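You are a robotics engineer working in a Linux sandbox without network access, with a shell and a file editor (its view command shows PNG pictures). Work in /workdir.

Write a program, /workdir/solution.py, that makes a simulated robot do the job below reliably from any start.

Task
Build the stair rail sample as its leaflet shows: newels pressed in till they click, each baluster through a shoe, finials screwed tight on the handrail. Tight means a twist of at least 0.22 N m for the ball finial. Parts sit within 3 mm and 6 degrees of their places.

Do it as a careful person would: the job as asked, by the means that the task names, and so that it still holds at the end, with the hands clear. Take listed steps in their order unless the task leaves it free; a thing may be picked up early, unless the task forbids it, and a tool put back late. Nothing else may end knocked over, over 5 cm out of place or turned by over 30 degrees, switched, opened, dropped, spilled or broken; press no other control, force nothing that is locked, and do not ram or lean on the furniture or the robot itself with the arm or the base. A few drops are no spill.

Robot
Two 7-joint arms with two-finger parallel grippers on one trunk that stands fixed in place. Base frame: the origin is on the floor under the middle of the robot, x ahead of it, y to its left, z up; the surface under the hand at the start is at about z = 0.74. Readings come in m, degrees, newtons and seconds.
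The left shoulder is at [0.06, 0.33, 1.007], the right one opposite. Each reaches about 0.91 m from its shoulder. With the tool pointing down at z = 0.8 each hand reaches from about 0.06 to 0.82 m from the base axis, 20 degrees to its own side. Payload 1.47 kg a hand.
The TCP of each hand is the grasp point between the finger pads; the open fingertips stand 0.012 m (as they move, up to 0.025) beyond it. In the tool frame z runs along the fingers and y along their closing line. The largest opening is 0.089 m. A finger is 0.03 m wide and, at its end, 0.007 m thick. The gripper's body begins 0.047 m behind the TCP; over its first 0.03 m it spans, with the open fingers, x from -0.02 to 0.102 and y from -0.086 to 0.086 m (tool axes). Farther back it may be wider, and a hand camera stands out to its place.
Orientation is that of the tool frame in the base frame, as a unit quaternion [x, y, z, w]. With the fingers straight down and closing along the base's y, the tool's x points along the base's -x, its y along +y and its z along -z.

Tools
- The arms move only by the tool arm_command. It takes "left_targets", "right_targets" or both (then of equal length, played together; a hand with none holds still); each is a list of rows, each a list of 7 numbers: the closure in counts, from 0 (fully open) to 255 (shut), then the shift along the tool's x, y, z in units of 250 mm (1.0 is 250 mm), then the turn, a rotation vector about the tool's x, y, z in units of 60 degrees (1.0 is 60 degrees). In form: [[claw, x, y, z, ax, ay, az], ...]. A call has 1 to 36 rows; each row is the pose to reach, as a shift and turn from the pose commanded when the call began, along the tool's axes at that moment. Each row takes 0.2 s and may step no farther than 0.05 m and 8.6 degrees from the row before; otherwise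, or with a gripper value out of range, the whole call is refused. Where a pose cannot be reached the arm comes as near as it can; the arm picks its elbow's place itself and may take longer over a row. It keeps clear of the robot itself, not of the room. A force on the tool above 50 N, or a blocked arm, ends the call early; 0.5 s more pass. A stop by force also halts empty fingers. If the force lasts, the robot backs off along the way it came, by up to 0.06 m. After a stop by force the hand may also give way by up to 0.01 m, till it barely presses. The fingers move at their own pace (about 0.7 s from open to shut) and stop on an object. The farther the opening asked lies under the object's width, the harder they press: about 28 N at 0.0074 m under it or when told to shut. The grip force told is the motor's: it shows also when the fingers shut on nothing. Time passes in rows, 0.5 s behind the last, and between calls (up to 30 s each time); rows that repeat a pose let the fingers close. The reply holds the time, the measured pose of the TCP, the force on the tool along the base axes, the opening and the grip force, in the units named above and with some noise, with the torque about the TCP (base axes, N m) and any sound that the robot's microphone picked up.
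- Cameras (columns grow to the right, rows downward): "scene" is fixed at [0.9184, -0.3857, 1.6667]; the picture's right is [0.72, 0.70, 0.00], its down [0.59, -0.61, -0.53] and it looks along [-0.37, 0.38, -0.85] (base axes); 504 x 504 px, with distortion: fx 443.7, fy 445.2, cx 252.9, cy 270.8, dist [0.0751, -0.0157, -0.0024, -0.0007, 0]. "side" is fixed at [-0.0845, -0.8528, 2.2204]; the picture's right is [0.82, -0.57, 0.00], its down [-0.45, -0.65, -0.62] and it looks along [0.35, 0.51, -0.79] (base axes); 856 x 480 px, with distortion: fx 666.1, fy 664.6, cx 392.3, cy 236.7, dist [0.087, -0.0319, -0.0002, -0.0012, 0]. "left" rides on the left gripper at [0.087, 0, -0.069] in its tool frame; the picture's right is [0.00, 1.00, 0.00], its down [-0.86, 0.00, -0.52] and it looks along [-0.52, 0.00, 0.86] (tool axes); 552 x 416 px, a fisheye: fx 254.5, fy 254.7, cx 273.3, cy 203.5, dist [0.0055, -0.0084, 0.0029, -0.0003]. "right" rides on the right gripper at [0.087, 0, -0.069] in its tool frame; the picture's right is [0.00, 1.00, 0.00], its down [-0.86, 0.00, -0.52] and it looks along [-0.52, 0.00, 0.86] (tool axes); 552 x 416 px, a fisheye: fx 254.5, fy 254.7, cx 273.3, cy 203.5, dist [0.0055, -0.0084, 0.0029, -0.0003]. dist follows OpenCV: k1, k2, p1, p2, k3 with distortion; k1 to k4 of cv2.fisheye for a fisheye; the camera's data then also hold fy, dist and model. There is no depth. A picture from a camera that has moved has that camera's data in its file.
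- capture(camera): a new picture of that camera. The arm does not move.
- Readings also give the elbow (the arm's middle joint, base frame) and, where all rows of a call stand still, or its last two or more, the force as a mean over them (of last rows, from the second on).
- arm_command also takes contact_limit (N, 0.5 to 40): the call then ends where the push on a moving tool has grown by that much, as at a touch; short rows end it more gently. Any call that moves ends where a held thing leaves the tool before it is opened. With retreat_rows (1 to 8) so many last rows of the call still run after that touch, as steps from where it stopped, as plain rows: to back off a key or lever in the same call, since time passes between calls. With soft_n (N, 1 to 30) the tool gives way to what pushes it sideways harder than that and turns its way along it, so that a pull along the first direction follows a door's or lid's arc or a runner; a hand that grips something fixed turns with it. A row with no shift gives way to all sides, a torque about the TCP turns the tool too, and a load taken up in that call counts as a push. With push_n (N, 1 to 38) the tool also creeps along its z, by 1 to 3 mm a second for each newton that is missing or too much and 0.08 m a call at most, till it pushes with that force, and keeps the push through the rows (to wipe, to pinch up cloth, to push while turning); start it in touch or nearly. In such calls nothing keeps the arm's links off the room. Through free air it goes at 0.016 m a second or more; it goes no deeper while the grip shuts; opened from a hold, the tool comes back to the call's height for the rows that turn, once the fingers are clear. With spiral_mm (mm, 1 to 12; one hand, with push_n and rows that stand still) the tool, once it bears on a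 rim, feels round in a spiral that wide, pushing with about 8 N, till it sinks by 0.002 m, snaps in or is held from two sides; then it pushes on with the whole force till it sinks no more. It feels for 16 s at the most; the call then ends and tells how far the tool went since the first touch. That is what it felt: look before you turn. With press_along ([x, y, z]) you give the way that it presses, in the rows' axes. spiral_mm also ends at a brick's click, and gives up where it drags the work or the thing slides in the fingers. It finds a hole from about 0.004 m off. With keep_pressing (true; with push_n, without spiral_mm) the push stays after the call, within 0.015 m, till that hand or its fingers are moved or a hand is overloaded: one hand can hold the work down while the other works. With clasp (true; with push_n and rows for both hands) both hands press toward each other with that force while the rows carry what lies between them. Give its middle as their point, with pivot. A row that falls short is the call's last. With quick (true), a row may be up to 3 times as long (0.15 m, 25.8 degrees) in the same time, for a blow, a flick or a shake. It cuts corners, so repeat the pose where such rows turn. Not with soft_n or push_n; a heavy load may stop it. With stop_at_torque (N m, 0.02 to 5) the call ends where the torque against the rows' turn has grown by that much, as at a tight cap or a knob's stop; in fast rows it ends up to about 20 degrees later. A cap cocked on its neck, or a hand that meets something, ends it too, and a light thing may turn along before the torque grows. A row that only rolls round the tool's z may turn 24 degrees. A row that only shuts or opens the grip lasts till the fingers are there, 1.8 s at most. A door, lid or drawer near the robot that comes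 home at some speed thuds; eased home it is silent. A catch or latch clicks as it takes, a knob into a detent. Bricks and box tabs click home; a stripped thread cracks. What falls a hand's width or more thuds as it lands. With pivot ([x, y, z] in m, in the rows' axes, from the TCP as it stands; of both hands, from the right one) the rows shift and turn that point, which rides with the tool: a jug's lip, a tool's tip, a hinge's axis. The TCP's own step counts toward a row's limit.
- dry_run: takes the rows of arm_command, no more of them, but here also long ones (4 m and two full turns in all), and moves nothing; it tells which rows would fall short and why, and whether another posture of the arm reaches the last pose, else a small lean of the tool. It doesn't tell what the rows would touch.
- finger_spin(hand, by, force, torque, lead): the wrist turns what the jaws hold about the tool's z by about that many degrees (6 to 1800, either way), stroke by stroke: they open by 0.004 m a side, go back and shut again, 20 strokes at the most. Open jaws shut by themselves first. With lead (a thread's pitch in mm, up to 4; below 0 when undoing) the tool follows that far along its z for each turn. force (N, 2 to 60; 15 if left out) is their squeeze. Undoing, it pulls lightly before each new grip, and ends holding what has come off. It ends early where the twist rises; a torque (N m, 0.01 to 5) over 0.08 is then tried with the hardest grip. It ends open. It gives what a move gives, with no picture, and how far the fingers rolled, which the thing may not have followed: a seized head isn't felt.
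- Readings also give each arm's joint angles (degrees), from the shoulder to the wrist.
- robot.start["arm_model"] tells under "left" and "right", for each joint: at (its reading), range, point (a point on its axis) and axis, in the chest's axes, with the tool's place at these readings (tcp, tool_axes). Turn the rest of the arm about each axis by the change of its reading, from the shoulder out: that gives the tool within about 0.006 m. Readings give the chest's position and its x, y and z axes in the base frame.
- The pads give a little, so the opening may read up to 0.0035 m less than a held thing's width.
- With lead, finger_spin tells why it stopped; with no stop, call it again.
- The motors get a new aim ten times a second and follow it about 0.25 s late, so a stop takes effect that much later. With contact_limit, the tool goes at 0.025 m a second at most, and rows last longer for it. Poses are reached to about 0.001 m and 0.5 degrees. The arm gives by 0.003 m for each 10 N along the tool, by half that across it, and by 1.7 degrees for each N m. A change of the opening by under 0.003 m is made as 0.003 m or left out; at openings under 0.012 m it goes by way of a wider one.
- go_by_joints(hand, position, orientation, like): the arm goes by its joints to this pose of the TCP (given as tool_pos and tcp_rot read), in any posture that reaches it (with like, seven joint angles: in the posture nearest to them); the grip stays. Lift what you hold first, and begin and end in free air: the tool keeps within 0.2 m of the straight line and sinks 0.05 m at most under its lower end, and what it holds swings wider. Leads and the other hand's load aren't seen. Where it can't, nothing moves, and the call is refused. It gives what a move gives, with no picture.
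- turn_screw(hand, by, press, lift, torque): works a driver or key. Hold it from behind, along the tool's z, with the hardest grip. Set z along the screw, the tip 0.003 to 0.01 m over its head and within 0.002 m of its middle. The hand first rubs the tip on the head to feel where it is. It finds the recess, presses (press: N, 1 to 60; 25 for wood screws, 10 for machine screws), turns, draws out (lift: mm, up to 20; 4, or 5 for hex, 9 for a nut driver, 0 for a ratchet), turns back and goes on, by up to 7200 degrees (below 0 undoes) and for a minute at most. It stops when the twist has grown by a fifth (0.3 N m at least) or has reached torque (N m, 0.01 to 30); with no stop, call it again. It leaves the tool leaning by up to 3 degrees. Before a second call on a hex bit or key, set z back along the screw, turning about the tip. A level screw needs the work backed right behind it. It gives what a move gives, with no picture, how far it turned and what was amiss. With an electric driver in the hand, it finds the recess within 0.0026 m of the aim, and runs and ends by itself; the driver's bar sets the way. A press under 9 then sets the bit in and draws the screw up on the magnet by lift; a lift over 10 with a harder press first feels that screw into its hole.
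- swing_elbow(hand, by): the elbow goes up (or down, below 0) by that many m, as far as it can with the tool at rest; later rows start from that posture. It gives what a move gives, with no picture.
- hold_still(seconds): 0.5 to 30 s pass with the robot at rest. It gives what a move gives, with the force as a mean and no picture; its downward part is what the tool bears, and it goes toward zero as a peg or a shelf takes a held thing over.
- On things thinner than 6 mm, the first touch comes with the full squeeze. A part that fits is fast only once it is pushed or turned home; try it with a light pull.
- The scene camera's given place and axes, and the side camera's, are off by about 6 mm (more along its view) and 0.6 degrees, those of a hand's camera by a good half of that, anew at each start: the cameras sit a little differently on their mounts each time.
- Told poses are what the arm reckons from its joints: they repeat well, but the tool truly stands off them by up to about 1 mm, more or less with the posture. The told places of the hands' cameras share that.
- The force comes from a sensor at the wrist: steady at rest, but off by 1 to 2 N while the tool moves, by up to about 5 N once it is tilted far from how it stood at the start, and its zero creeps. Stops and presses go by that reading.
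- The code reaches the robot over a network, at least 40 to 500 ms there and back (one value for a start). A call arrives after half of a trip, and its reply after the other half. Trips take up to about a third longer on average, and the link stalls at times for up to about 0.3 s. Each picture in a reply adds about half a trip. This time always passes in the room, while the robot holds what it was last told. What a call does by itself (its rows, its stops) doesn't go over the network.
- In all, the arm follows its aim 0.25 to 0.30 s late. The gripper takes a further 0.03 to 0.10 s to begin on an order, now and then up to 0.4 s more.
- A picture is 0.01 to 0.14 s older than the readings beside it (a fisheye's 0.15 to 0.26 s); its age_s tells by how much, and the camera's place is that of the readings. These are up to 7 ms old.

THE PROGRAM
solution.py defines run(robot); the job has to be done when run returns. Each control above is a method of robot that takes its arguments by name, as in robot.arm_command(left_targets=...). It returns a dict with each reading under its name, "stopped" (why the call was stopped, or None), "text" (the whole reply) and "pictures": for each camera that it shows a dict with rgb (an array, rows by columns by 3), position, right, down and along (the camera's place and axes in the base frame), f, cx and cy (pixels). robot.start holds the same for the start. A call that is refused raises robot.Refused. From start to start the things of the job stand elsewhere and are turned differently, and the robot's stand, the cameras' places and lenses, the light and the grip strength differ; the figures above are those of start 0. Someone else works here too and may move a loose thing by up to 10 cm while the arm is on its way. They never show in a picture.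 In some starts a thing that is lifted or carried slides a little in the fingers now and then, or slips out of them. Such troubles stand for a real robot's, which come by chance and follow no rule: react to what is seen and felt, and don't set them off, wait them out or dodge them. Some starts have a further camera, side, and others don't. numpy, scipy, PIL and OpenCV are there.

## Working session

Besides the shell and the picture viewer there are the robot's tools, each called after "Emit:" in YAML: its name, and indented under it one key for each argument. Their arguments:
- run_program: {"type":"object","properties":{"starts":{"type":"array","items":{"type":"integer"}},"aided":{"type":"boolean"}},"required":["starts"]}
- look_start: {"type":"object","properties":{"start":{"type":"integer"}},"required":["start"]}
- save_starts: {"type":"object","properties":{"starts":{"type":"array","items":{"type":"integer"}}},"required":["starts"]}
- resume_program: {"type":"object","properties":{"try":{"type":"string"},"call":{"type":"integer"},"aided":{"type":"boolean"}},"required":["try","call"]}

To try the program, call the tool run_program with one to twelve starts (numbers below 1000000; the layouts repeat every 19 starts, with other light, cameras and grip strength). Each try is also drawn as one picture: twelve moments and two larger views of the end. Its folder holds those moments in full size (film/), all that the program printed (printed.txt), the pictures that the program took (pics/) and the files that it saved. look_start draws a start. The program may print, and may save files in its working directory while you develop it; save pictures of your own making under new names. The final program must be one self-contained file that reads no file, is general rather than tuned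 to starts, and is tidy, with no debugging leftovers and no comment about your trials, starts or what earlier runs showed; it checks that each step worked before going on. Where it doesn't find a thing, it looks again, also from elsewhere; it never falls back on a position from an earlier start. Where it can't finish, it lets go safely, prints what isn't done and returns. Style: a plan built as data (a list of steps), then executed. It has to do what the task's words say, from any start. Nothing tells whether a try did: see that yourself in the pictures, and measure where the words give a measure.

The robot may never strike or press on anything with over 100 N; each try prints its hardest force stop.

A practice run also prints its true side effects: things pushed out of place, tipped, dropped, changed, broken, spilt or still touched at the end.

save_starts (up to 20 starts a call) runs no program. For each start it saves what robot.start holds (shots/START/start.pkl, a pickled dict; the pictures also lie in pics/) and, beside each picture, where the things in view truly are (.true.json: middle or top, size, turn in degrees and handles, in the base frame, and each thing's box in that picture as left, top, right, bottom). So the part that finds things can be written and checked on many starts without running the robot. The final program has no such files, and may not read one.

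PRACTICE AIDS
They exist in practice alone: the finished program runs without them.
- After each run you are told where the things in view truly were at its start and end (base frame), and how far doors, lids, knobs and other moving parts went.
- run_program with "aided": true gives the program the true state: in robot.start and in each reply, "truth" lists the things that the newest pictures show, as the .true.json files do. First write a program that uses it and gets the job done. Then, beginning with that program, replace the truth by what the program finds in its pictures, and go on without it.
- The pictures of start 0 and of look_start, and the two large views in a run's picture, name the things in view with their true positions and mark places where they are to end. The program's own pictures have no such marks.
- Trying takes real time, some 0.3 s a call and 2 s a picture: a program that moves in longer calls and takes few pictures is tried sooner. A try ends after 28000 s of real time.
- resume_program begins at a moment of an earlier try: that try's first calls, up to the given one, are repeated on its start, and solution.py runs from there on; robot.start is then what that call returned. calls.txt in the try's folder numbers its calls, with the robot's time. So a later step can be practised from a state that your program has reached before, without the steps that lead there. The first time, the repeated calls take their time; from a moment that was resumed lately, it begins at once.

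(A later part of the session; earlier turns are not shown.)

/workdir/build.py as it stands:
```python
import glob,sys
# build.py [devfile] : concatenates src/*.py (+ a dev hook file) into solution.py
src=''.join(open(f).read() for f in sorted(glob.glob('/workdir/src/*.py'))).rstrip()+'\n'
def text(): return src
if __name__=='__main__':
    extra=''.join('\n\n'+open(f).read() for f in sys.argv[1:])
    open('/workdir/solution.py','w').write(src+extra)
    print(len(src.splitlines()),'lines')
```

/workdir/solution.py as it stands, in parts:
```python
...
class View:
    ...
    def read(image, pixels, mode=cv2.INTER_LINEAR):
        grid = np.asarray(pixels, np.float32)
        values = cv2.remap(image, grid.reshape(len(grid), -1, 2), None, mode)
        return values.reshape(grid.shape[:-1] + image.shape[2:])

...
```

```bash
cd /workdir; export OMP_NUM_THREADS=1 OPENBLAS_NUM_THREADS=1; cat src/20_view.py src/30_fit.py; sed -n 60,221p src/35_find.py
```

```text
# ---------------------------------------------------------------- pictures

def told_pose(picture):
    return frame(squared([picture["right"], picture["down"], picture["along"]]).T, picture["position"])


class View:
    """A hand camera's picture with its place; mount is the camera's own error, colour its white."""

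    def __init__(self, picture, tool, opening, mount=np.eye(4), colour=None):
        self.rgb = np.asarray(picture["rgb"], np.float32)
        self.told = told_pose(picture)
        self.focal = np.array([picture["f"], picture["fy"]])
        self.centre = np.array([picture["cx"], picture["cy"]])
        self.lens = np.array(picture["dist"], float)
        self.tool, self.opening = tool, opening
        self.place(mount)
        self.sight = self._sight()
        self.balance(self.table_colour() if colour is None else colour)

    def place(self, mount):
        self.pose = self.told @ mount
        self.eye = self.pose[:3, 3]

    def project(self, points):
        x, y, z = np.moveaxis((points - self.eye) @ self.pose[:3, :3], -1, 0)
        radius = np.hypot(x, y) + 1e-9
        t = np.minimum(np.arctan2(radius, z), 1.6)
        k, t2 = self.lens, t * t
        scale = t * (1 + t2 * (k[0] + t2 * (k[1] + t2 * (k[2] + t2 * k[3])))) / radius
        return np.stack([x * scale * self.focal[0] + self.centre[0], y * scale * self.focal[1] + self.centre[1]], -1)

    @staticmethod
    def read(image, pixels, mode=cv2.INTER_LINEAR):
        grid = np.asarray(pixels, np.float32)
        values = cv2.remap(image, grid.reshape(len(grid), -1, 2), None, mode)
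        return values.reshape(grid.shape[:-1] + image.shape[2:])

    def shows(self, pixels, past_fingers=False):
        """Whether the room is seen at the pixels; what lies between the fingers is not hidden by them."""
        return self.read(self.sight, pixels, cv2.INTER_NEAREST) + past_fingers > 1

    def _sight(self):
        """What each pixel shows: 0 the lens's rim or the palm, 1 a finger, 2 the room."""
        height, width = self.rgb.shape[:2]
        v, u = np.mgrid[:height, :width]
        free = (np.hypot(u - self.centre[0], v - self.centre[1]) < 0.49 * width).astype(np.uint8)
        free[:2], free[int(0.86 * height):], free[:, :2], free[:, -2:] = 0, 0, 0, 0
        framed = free.copy()
        for row in gripper_rows(self.opening)[:8]:
            spans = [np.linspace(low, high, 4) * MM for low, high in np.reshape(row, (3, 2))]
            pixels = self.project(carry(self.tool, np.array(list(itertools.product(*spans)))))
            cv2.fillConvexPoly(free, cv2.convexHull(pixels.round().astype(np.int32)), 0)
        return cv2.erode(free + framed, np.ones((5, 5), np.uint8))

    def _table_pixels(self):
        pixels = self.project(table_grid(0.008)).reshape(-1, 1, 2)
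        colours = self.read(self.rgb, pixels)[self.shows(pixels)] + 1
        return colours[colours.sum(1) > 150] if len(colours) > 200 else self.rgb[self.sight > 1] + 1

    def table_colour(self):
        colours = self._table_pixels()
        warmth = (colours[:, 0] - colours[:, 2]) / colours.sum(1)
        grey = np.median(colours[warmth < np.percentile(warmth, 20) + 0.05], 0)
        return grey / grey.mean()

    def balance(self, colour):
        """Two channels, lightness and warmth, in which the table reads about (1, 0)."""
        colours = self._table_pixels() / colour
        grey = colours[np.abs(colours[:, 0] - colours[:, 2]) < 0.06 * colours.sum(1)]
        level = np.clip(np.median(grey), 90, 200) if len(grey) > 50 else 140
        red, green, blue = np.moveaxis(self.rgb / (colour * level).astype(np.float32), -1, 0)
        self.tones = cv2.GaussianBlur(np.dstack([(red + green + blue) / 3, red - blue]), (0, 0), 0.6)


def stuff_of(tones):
    """How much lightness and warmth look like wood, iron and white paint, each from 0 to 1."""
    light, warmth = tones[..., 0], tones[..., 1] / (tones[..., 0] + 0.1)
    wood = np.clip((warmth - 0.15) / 0.3, 0, 1)
    iron = np.clip((0.6 - light) / 0.25, 0, 1) * (1 - wood)
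    white = np.clip((light - 0.95) / 0.4, 0, 1) * (1 - wood)
    return np.stack([wood, iron, white], -1)


AREA = np.array([[0.2, 1.0], [-0.7, 0.72]])


def table_grid(step, z=TABLE, area=AREA):
    xs, ys = (np.arange(low, high, step, dtype=np.float32) for low, high in area)
    return np.stack(np.broadcast_arrays(xs[:, None], ys[None], np.float32(z)), -1)


# ---------------------------------------------------------------- calibration of a hand's camera

def table_matches(views, reach):
    """Spots of the table's grain found in two views each: (view, view, ray, ray), rays in camera axes."""
    grid, half, grains, usable = table_grid(MM), 12, [], []
    for view in views:
        pixels = view.project(grid)
        tones = view.read(view.tones, pixels, cv2.INTER_CUBIC)
        rays = unit(grid - view.eye)
        bare = (stuff_of(cv2.GaussianBlur(tones, (0, 0), 1.5))[..., :2].sum(-1) < 0.15) & (rays[..., 2] < -0.6)
        bare &= (rays @ view.pose[:3, 2] > 0.55) & view.shows(pixels)
        usable.append(cv2.erode(bare.astype(np.uint8), np.ones((2 * half + 5,) * 2, np.uint8), borderValue=0))
        light = np.log(np.maximum(tones[..., 0], 0.05))
        grains.append(cv2.GaussianBlur(light, (0, 0), 1) - cv2.GaussianBlur(light, (0, 0), 6))
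    found, wide = [], half + reach
    for i, j in itertools.combinations(range(len(views)), 2):
        both = np.pad((usable[i] & usable[j])[wide:-wide, wide:-wide], wide)
        spots = cv2.goodFeaturesToTrack(grains[i], 40, 0.02, 18, mask=both, blockSize=11) if both.any() else None
        for v, u in ([] if spots is None else spots.reshape(-1, 2).astype(int)):
            offset = peak_offset(cv2.matchTemplate(grains[j][u - wide:u + wide + 1, v - wide:v + wide + 1],
                                                   grains[i][u - half:u + half + 1, v - half:v + half + 1],
                                                   cv2.TM_CCOEFF_NORMED))
            if offset is not None:
                found.append((i, j, carry(inverse(views[i].pose), grid[u, v]),
                              carry(inverse(views[j].pose), grid[u, v] + np.r_[offset, 0] * MM)))
    return found


def peak_offset(match):
    """Where a clear peak of a correlation lies from its middle, or None."""
    a, b = np.unravel_index(match.argmax(), match.shape)
    if match[a, b] < 0.75 or min(a, b) < 1 or max(a, b) > len(match) - 2:
        return None
    m = match[a - 1:a + 2, b - 1:b + 2].astype(float)
    mixed = (m[2, 2] + m[0, 0] - m[2, 0] - m[0, 2]) / 4
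    curve = np.array([[m[2, 1] + m[0, 1] - 2 * m[1, 1], mixed], [mixed, m[1, 2] + m[1, 0] - 2 * m[1, 1]]])
    if np.linalg.eigvalsh(curve).max() > -0.02:
        return None
    return np.array([a, b]) - len(match) // 2 - np.linalg.solve(curve, [m[2, 1] - m[0, 1], m[1, 2] - m[1, 0]]) / 2


def calibrate(views):
    """The camera's mount error that makes all views agree on the table."""
    told, spread = np.array([view.told for view in views]), np.repeat([0.004, 0.008], 3)
    error = np.zeros(6)
    for reach in (16, 5):
        matches = table_matches(views, reach)
        if len(matches) < 60:
            break
        first, second, rays_first, rays_second = (np.array(column) for column in zip(*matches))

        def residuals(scaled):
            poses = told @ nudged(np.eye(4), scaled * spread, np.zeros(3))
            spots = []
            for index, rays in ((first, rays_first), (second, rays_second)):
                eye, way = poses[index, :3, 3], np.einsum("nij,nj->ni", poses[index, :3, :3], rays)
                spots.append(eye[:, :2] + way[:, :2] * ((TABLE - eye[:, 2]) / way[:, 2])[:, None])
            return np.r_[(spots[0] - spots[1]).ravel() / 0.0003, scaled]

        for loss in ("soft_l1", "cauchy"):
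            error = least_squares(residuals, error, loss=loss).x
        for view in views:
            view.place(nudged(np.eye(4), error * spread, np.zeros(3)))
    return nudged(np.eye(4), error * spread, np.zeros(3))


# ---------------------------------------------------------------- fitting a drawing to pictures

class Part:
    """A thing in the room. Once built in, it has its place and its seat, its pose on the base.

    It is leaning if it does not lie level, and faint if it was once missed in a picture although it was there.
    """

    def __init__(self, name, shape, pose=None, leaning=False):
        self.name, self.shape, self.pose, self.leaning = name, shape, pose, leaning
        self.place, self.seat, self.faint = None, None, False

    @property
    def middle(self):
        return carry(self.pose, self.shape.middle)


class Outline:
    """The edges of a thing that a view should show, with what the picture holds across each of them."""
    STEP = 0.5

    def __init__(self, shape, pose, view, others, reach):
        eye = carry(inverse(pose), view.eye)
        facing = np.einsum("nkj,nj->nk", shape.normals, unit(eye - shape.points))
        front = facing > 0.02
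        rim = (front[:, 0] != front[:, 1]) & ~shape.mark
        plain = (shape.stuff != IRON) | (np.linalg.norm(eye - shape.points, axis=1) < 0.15)
        inner = (shape.sharp | shape.mark) & (facing.min(1) > 0.15) & plain
        keep = np.flatnonzero(rim | inner)
        points = carry(pose, shape.points[keep])
        pixels = view.project(points)
        gripped = np.abs(carry(inverse(view.tool), points)[:, 1]) < view.opening / 2 + 0.002
        gripped &= shape.stuff[keep] != IRON
        shown = view.shows(pixels[:, None], gripped[:, None])[:, 0] if len(keep) else gripped
        for thing, place in [(shape, pose)] + [(other.shape, other.pose) for other in others]:
            back = inverse(place)
            shown[shown] = ~thing.hides(carry(back, view.eye), carry(back, points[shown]))
        keep, self.points, self.pixels = keep[shown], points[shown], pixels[shown]
        self.count = len(keep)
        if not self.count:
            return
        upward = shape.normals[keep] @ pose[2, :3]
        self.stuff = shape.stuff[keep]
        stepped = (shape.mark[keep] | (np.abs(upward[:, 0] - upward[:, 1]) > 0.6)) & (self.stuff != IRON)
        self.kind = np.where(rim[keep], SILHOUETTE, np.where(stepped, STEP, CREASE))
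        side = np.where(rim[keep], front[keep, 1], upward[:, 1] > upward[:, 0] + 0.01).astype(int)
        self.lit = upward[np.arange(self.count), side] > 0.6
        self.motion = np.stack([view.project(self.points + step) - self.pixels for step in np.eye(3) * 1e-4], -1) / 1e-4
        along, inward = (np.einsum("nij,nj->ni", self.motion, way @ pose[:3, :3].T)
                         for way in (shape.along[keep], shape.into[keep, side]))
        self.weight = np.minimum(np.linalg.norm(along, axis=1) * shape.length[keep] / 3, 1.5)
        along = unit(along)
        self.normal = along[:, ::-1] * [1, -1]
        self.normal *= np.where(np.sum(self.normal * inward, 1) < 0, -1, 1)[:, None]
        self._read(view, along, reach, gripped[shown])

    def _read(self, view, along, reach, gripped):
        offsets = np.arange(-reach - 2, reach + 2.1, self.STEP)
        line = self.pixels[:, None] + offsets[:, None] * self.normal[:, None]
        tones = sum(view.read(view.tones, line + k * along[:, None]) for k in (-1.2, 0, 1.2)) / 3
        light, warmth = np.moveaxis((tones[:, 5:-3] - tones[:, 3:-5]), -1, 0)
        self.inside, outside = stuff_of(tones[:, 8:]), stuff_of(tones[:, :-8])
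        rim = np.select([self.stuff[:, None] == k for k in (WOOD, IRON, WHITE)],
                        [np.maximum(warmth, 0) * 1.3 + np.abs(light) * outside[..., 1] + outside[..., 0]
                         * np.hypot(light, warmth) * self.inside[..., 0],
                         np.maximum(-light, 0) * (1 - self.inside[..., 0]),
                         np.where(self.lit[:, None], np.maximum(light, 0), np.abs(light)) + np.maximum(-warmth, 0)],
                        np.abs(light) + np.maximum(-warmth, 0))
        self.evidence = np.select([self.kind[:, None] == SILHOUETTE, self.kind[:, None] == STEP],
                                  [rim, np.maximum(light, 0)], np.abs(light) * (0.7 + 1.5 * self.inside[..., 1]))
        self.evidence *= view.shows(line[:, 4:-4], gripped[:, None])

    def slopes(self, pivot):
        """How far each edge moves along its normal, in pixels, for a twist about the pivot."""
        push = np.einsum("ni,nij->nj", self.normal, self.motion)
        return np.c_[push, np.cross(self.points - pivot, push)]


def peaks_of(evidence):
    """Offsets (pixels) and strengths (0 to 1) of the edges found along each line."""
    before, here, after = evidence[:, :-2], evidence[:, 1:-1], evidence[:, 2:]
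    top = (here > before) & (here >= after)
    fine = np.where(top, (after - before) / (2 * (2 * here - before - after) + 1e-9), 0)
    offsets = (np.arange(here.shape[1]) - here.shape[1] // 2 + fine) * Outline.STEP
    return offsets, np.where(top, here ** 2 / (here ** 2 + 0.07 ** 2), 0)


def freedom(shifts, turns, axes=np.eye(3)):
    """Columns of twists, one spread long each: shifts (mm) along and turns (degrees) about the axes."""
    spread = np.r_[np.array(shifts) * MM, np.radians(turns)]
    return (np.kron(np.eye(2), axes) * spread)[:, spread > 0]


def on_table(millimetres, degrees, height=0, leaning=False):
    """The freedom of a thing that lies level, or of one that leans on something."""
    return freedom((millimetres, millimetres, 0.6 * millimetres if leaning else height),
                   (degrees * leaning, degrees * leaning, degrees))


def outlines(shape, pose, views, others, reach):
    found = [Outline(shape, pose, view, others, reach) for view in views]
    return [outline for outline in found if outline.count]


def gathered(seen, name):
    return np.concatenate([getattr(outline, name) for outline in seen])


def evened(weight, slopes):
    """Weights that give every direction of motion the same say, so that a bar's ends count like its sides."""
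    normal = slopes.T @ (slopes * weight[:, None])
    normal += 0.02 * np.trace(normal) / len(normal) * np.eye(len(normal))
    return weight * np.sum(slopes @ np.linalg.inv(normal) * slopes, 1)


def fit(shape, start, views, free, others=(), pivot=None, search=True):
    """The pose near start, within the given freedom, whose edges lie on those in the views."""
    pivot = carry(start, shape.middle) if pivot is None else pivot
    amounts, pose = np.zeros(free.shape[1]), start
    for stage, width in enumerate((None, 1.5, 0.8) if search else (1.5, 0.8)):
        seen = outlines(shape, pose, views, others, 5 if width else 24)
        if not seen:
            break
        slopes = np.concatenate([outline.slopes(pivot) for outline in seen]) @ free
        evidence, weight = gathered(seen, "evidence"), gathered(seen, "weight")
        if width is None:
            amounts = searched(evidence, slopes, evened(weight, slopes))
        else:
            amounts = amounts + settled(evidence, slopes, weight, amounts, width)
        pose = nudged(start, free @ amounts, pivot)
    return pose


def searched(evidence, slopes, weight):
    """The amounts, out of many tried, that bring most edges onto evidence."""
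    rng = np.random.default_rng(0)
    rows, weight = np.unique(rng.choice(len(weight), 600, p=weight / weight.sum()), return_counts=True)
    evidence, slopes = evidence[rows], slopes[rows]
    strength = (evidence ** 2 / (evidence ** 2 + 0.1 ** 2)).astype(np.float32)
    best, middle = np.zeros(slopes.shape[1]), evidence.shape[1] // 2
    for scale, count, blur in ((1.0, 2500, 3.0), (0.3, 500, 2.0), (0.1, 300, 1.0)):
        smooth = np.pad(cv2.GaussianBlur(strength, (15, 1), blur), ((0, 0), (1, 1)))
        tries = best + scale * np.r_[[best * 0], rng.normal(size=(count, len(best)))]
        index = np.clip(np.round(tries @ slopes.T / Outline.STEP).astype(int) + middle + 1, 0, smooth.shape[1] - 1)
        score = smooth[np.arange(len(weight)), index] @ weight / weight.sum() - 0.004 * np.sum(tries ** 2, 1)
        best = tries[score.argmax()]
    return best


def settled(evidence, slopes, weight, amounts, width):
    """The robust least-squares step that draws each edge to the peaks near it."""
    offsets, strength = peaks_of(evidence)
    step = np.zeros(len(amounts))
    for _ in range(8):
        misses = offsets - (slopes @ step)[:, None]
        belief = strength * np.exp(-0.5 * (misses / width) ** 2)
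        belief /= belief.sum(1, keepdims=True) + 0.15
        trust = weight / (2 * width ** 2)
        normal = slopes.T @ (slopes * (belief.sum(1) * trust)[:, None]) + np.eye(len(step))
        step += np.linalg.solve(normal, slopes.T @ (np.sum(belief * misses, 1) * trust) - amounts - step)
    return step


def support(shape, pose, views, others=()):
    """The share of a thing's edges that the views bear out, and how many edges they could show."""
    seen = outlines(shape, pose, views, others, 3)
    if not seen:
        return 0.0, 0.0
    offsets, strength = peaks_of(gathered(seen, "evidence"))
    borne = (strength * np.exp(-0.5 * (offsets / 1.1) ** 2)).max(1)
    weight, stuff = gathered(seen, "weight"), gathered(seen, "stuff")
    wood, iron, _ = gathered(seen, "inside")[:, 6].T
    colour = np.select([stuff == WOOD, stuff == IRON, stuff == WHITE], [wood, iron, 1 - wood - iron], 1 - wood)
    rim = weight * (gathered(seen, "kind") == SILHOUETTE)
    right_colour = min(1.0, colour @ rim / (rim.sum() + 1e-9) / 0.7)
    say = evened(weight, np.concatenate([outline.slopes(pose[:3, 3])[:, :2] for outline in seen]))
    return float(borne @ say / say.sum() * right_colour), float(weight.sum())

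    return nudged(pose, np.r_[0, 0, 0, swing], corners[corners[:, 2].argmin()])


def clearest(views, point, count):
    """The views that show a point best."""
    def merit(view):
        shown = view.shows(view.project(point)[None, None])[0, 0]
        return (0.2 + shown) * (unit(point - view.eye) @ view.pose[:3, 2]) / np.linalg.norm(point - view.eye)
    return sorted(views, key=merit, reverse=True)[:count]


class Search:
    """Looks for things in a set of views: stencils on level slices of the room suggest, edges decide."""
    STEP = 0.002
    SLOPES = np.array(list(itertools.product(np.linspace(-0.6, 0.6, 61), repeat=2)))

    def __init__(self, views, area=AREA):
        self.views, self.area, self.slices = views, area, {}

    def slice(self, height):
        if height not in self.slices:
            grid = table_grid(self.STEP, TABLE + height * MM, self.area)
            total, weights = 0, 0.02
            for view in self.views:
                pixels = view.project(grid)
                weight = np.clip(-unit(grid - view.eye)[..., 2:] - 0.4, 0, 1) ** 2
                weight *= view.shows(pixels)[..., None]
                total, weights = total + stuff_of(view.read(view.tones, pixels)) * weight, weights + weight
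            self.slices[height] = (total / weights).astype(np.float32)
        return self.slices[height]

    def suggestions(self, rest, count, known, lift):
        """Poses on the table at which the thing's sections, lifted by so many millimetres, match the slices best.

        They keep away from the known things; with a lift, only from those of the same stuff.
        """
        coarse = 2 if rest.reach > 0.13 else 1
        step = self.STEP * coarse
        maps = [cv2.blur(self.slice(height + lift)[..., rest.shape.material], (2 * coarse - 1,) * 2)[::coarse, ::coarse]
                for height in rest.heights]
        stencils = [rest.stencil(height, step) for height in rest.heights]
        period, size = 360 / rest.turns, stencils[0].shape
        yaws = np.linspace(0, period, int(np.ceil(period / min(15, np.degrees(2 * step / rest.reach)))), False)
        best, best_yaw = np.full(maps[0].shape, -1.0), np.zeros(maps[0].shape)
        for yaw in yaws:
            spin = cv2.getRotationMatrix2D((size[0] // 2, size[0] // 2), yaw, 1)
            score = sum(cv2.filter2D(image, -1, cv2.warpAffine(stencil, spin, size), borderType=cv2.BORDER_REPLICATE)
                        for image, stencil in zip(maps, stencils)) / len(maps)
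            best_yaw[score > best], best = yaw, np.maximum(best, score)
        heart = (np.argwhere(stencils[0] > 0).mean(0) - size[0] // 2) * step
        reversed_ = shift(*2 * heart) @ turn("z", 180)
        best[best < cv2.dilate(best, np.ones((7, 7)))] = -1
        for other in (other for other in known if not lift or other.shape.material == rest.shape.material):
            corners = (carry(other.pose, other.shape.corners)[:, :2] - self.area[:, 0]) / step
            cv2.fillConvexPoly(best, cv2.convexHull(corners[:, ::-1].round().astype(np.int32)), -1.0)
        for _ in range(count):
            u, v = np.unravel_index(best.argmax(), best.shape)
            if best[u, v] < 0.08:
                return
            x, y = self.area[:, 0] + np.array([u, v]) * step
            yield rest.at(x, y, best_yaw[u, v])
            if rest.turns == 1:
                yield shift(x, y) @ turn("z", best_yaw[u, v]) @ reversed_ @ rest.pose
            cv2.circle(best, (int(v), int(u)), int(max(0.02, rest.reach / 3) / step), -1.0, -1)

    def bedded(self, shape, pose, known):
        """The pose in which a thing comes to rest, tilting as it must, when it is lowered onto the known things."""
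        points, middle = carry(pose, shape.points[::len(shape.points) // 400 + 1]), carry(pose, shape.middle)
        room = joined(placed(part.pose, part.shape.boxes) for part in known)
        tops = room[0][:, 2, 3] + np.sum(np.abs(room[0][:, 2, :3]) * room[1], 1)
        under = np.any([point_gaps(points * (1, 1, 0) + (0, 0, TABLE + z), room) == 0 for z in (0.008, 0.024, 0.04)], 0)
        ground = np.where(under & (tops < TABLE + 0.075), tops, TABLE).max(1)
        lifts = (ground - points[:, 2] - self.SLOPES @ (points - middle)[:, :2].T).max(1)
        best = np.argmin(lifts + 0.006 * np.linalg.norm(self.SLOPES, axis=1))
        return nudged(pose, np.r_[0, 0, lifts[best], np.arctan(self.SLOPES[best, ::-1]) * (1, -1), 0], middle)

    def guesses(self, rest, count, known, fallen):
        """Rough poses of a thing at rest, and whether it leans: on the table and, if fallen, on other things."""
        for lift in () if not rest.heights else (0, 18, 36) if fallen else (0,):
            poses = self.suggestions(rest, 5 * count, known, lift)
            beds = ((pose, self.bedded(rest.shape, pose, known) if lift else pose) for pose in poses)
            free = ((bed, angle_between(pose, bed) > 1) for pose, bed in beds
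                    if (distance(pose, bed) > 0.003 or not lift) and not overlaps(rest.shape, bed, known))
            yield from itertools.islice(free, count * (2 if rest.turns == 1 else 1))

    def in_rack(self, name, shape, known, fallen):
        """(support, part) of a baluster standing, or else leaning, in each hole of the rack that is not taken."""
        holes = [part.pose @ shift(x * MM, 0, 6 * MM) for part in known if part.shape is RACK for x in RACK_HOLES]
        for hole, leaning in itertools.product(holes, {False, fallen}):
            if all(distance(hole, part.pose) > 0.01 for part in known):
                views = clearest(self.views, carry(hole, shape.middle), 8)
                free = freedom((1.5, 1.5, 0), (2.5 * leaning, 2.5 * leaning, 0.5))
                pose = fit(shape, hole, views, free, known, hole[:3, 3])
                likely = 1.1 if leaning else 1.25
                yield support(shape, pose, views, known)[0] * likely, Part(name, shape, pose, leaning)

    def candidates(self, name, shape, known, fallen=False, count=6):
        """(support, part) for places where the thing may be, clear of the known things, the best first."""
        found = list(self.in_rack(name, shape, known, fallen)) if shape in (TWISTED, KNUCKLE) else []
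        for rest in RESTS[shape][0] + (RESTS[shape][1] if fallen else []):
            for pose, leaning in self.guesses(rest, count, known, fallen and shape in HANDLING):
                views = clearest(self.views, carry(pose, shape.middle), 6)
                doubt = 8 if shape is LEAFLET else 5
                pose = fit(shape, pose, views, on_table(doubt, np.degrees(doubt * MM / rest.reach), 0, leaning), known)
                if shape is FINIAL and rest.turns == 1:
                    pose = fit(shape, swung_round(pose, views, known), views, on_table(2, 10), known)
                share, edges = support(shape, pose, views, known)
                likely = (1 if rest in RESTS[shape][0] else 0.9) * (0.9 if leaning else 1)
                if not overlaps(shape, pose, known):
                    found.append((share * min(1, edges / 40) * likely, Part(name, shape, pose, leaning)))
        return sorted(found, key=lambda item: -item[0])


def swung_round(pose, views, known):
    """A lying finial turned about its ball to where the views show its collar."""
    ball = carry(pose, BALL)
    return max((nudged(pose, np.radians([0, 0, 0, 0, 0, yaw]), ball) for yaw in range(0, 360, 20)),
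               key=lambda tried: support(FINIAL, tried, views, known)[0])


def right_side_up(pose, views):
    """A handrail's pose, turned over if the views show its other face on top; only its underside has six holes."""
    is_upright = pose[2, 2] > 0
    spots = np.array([[(x + beside, 0, 40 * is_upright) for beside in (0, 17)] for x in BALUSTER_HOLES]) * MM
    has_holes = np.median([np.diff(view.read(view.tones, view.project(carry(pose, spots)))[..., 0])
                           for view in clearest(views, pose[:3, 3], 6)]) > 0.2
    return pose @ shift(z=0.04) @ turn("x", 180) if abs(pose[2, 2]) > 0.7 and has_holes == is_upright else pose


# What lies on the table, the most telling first: (name, shape, how many).
KIT = [("base", BASE, 1), ("leaflet", LEAFLET, 1), ("handrail", HANDRAIL, 1), ("shoe rail", SHOE_RAIL, 1),
       ("newel stand", STAND, 1), ("oak newel", OAK_NEWEL, 1), ("rack", RACK, 1),
       ("white newel", WHITE_NEWEL, 1), ("oak skirt", OAK_SKIRT, 1), ("white skirt", WHITE_SKIRT, 1),
       ("finial", FINIAL, 2), ("shoe", SHOE, 4), ("twisted baluster", TWISTED, 2), ("knuckle baluster", KNUCKLE, 2)]
KIT_SIZE = sum(count for _, _, count in KIT)
CONVINCING = 0.38


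def find_kit(views, known, fallen=False, doubtful=()):
    """Adds to the known things whatever the views show of the rest.

    Look-alikes compete for the same spots, and new finds with the doubtful old ones, given as (support, part).
    """
    search = Search(views)
    for _, alike in itertools.groupby(KIT, key=lambda entry: entry[0].split()[-1]):
        missing, options, found = {}, [], []
        for name, shape, count in alike:
            missing[shape] = count - sum(part.shape is shape for part in known)
            options += [option for option in doubtful if option[1].shape is shape]
            options += search.candidates(name, shape, known, fallen, missing[shape] + 6) if missing[shape] else []
        for share, part in sorted(options, key=lambda option: -option[0]):
            if missing[part.shape] and share > CONVINCING and not overlaps(part.shape, part.pose, found):
                found.append(part)
                missing[part.shape] -= 1
        known += found


def overlaps(shape, pose, others, depth=0.01):
    if not others:
        return False
    return gaps(*placed(pose, shape.boxes), joined(placed(o.pose, o.shape.boxes) for o in others)).min() < -depth
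```

```bash
cd /workdir; python3 - <<'E'
import ast,re,collections
src=open('solution.py').read();t=ast.parse(src)
words=collections.Counter(re.findall(r'[A-Za-z_]\w*',src))
for n in ast.walk(t):
    if isinstance(n,(ast.FunctionDef,ast.ClassDef)) and words[n.name]<2: print('unused',n.name)
    if isinstance(n,ast.Name) and isinstance(n.ctx,ast.Store) and words[n.id]<2: print('unused var',n.id)
    if isinstance(n,ast.Attribute) and isinstance(n.ctx,ast.Store) and words[n.attr]<2: print('unused attr',n.attr)
    if isinstance(n,ast.alias) and words[(n.asname or n.name)]<2: print('unused import',n.name)
E
grep -n -i "truth\|open(\|pickle\|trial\|debug\|TODO" solution.py; wc -l solution.py; cat /tmp/d1.txt | tail -n +10; cat /tmp/d2.txt | tail -n +13
```

```text
unused run
unused __str__
unused var stage
1293:    def is_open(self, arms):
1605:        return next((site for site in sites if site.is_open(self.hands)), None)
2167 solution.py
ok 109/10 shoe34 t0 [ 572 -207   11] drag:r18 98s
ok 110/11 shoe102 t0 [624 -85  11] 1s
FAIL 212/0 shoe34 t180 [859 -64  11] tba*:r-90,0(2.5 33s) kba*:r-70,16(2.0 25s) tba*:r-85,4(2.7 13s) drag:False drag:False 208s
ok 213/3 oak skirt170 t180 [605 254  13] osk*:l40,-40(2.0 12s) 15s
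ok 214/0 twisted baluster-102 t90 [ 699 -183    8] tba*:r-16,-16(3.0 22s) 24s
```

```bash
cd /workdir; pkill -f dev/t_drop.py; cat /tmp/d1.txt /tmp/d2.txt | cut -c1-4 | sort | cut -d' ' -f1 | uniq -c; sed -i 's/for stage, width in enumerate((None, 1.5, 0.8) if search else (1.5, 0.8)):/for width in (None, 1.5, 0.8) if search else (1.5, 0.8):/' src/30_fit.py; python3 build.py; python3 -m py_compile solution.py && rm -rf __pycache__; cp -r src bak/src_0930; cp solution.py bak/solution_0930.py; export OMP_NUM_THREADS=1 OPENBLAS_NUM_THREADS=1; timeout 200 python3 dev/t_route.py 16; tail -8 solution.py
```

```text
      2 FAIL
     24 ok
2167 lines
16 sim 705 cpu 41 ffi*:r-18,70(3.0) ffi*:r-23,65(2.7)

def run(robot):
    shop = Workshop(robot)
    try:
        undone = shop.work_through(PLAN)
    finally:
        shop.stand_clear()
    print("Not done: " + "; ".join(map(str, undone)) if undone else "The stair rail sample is built.")
```

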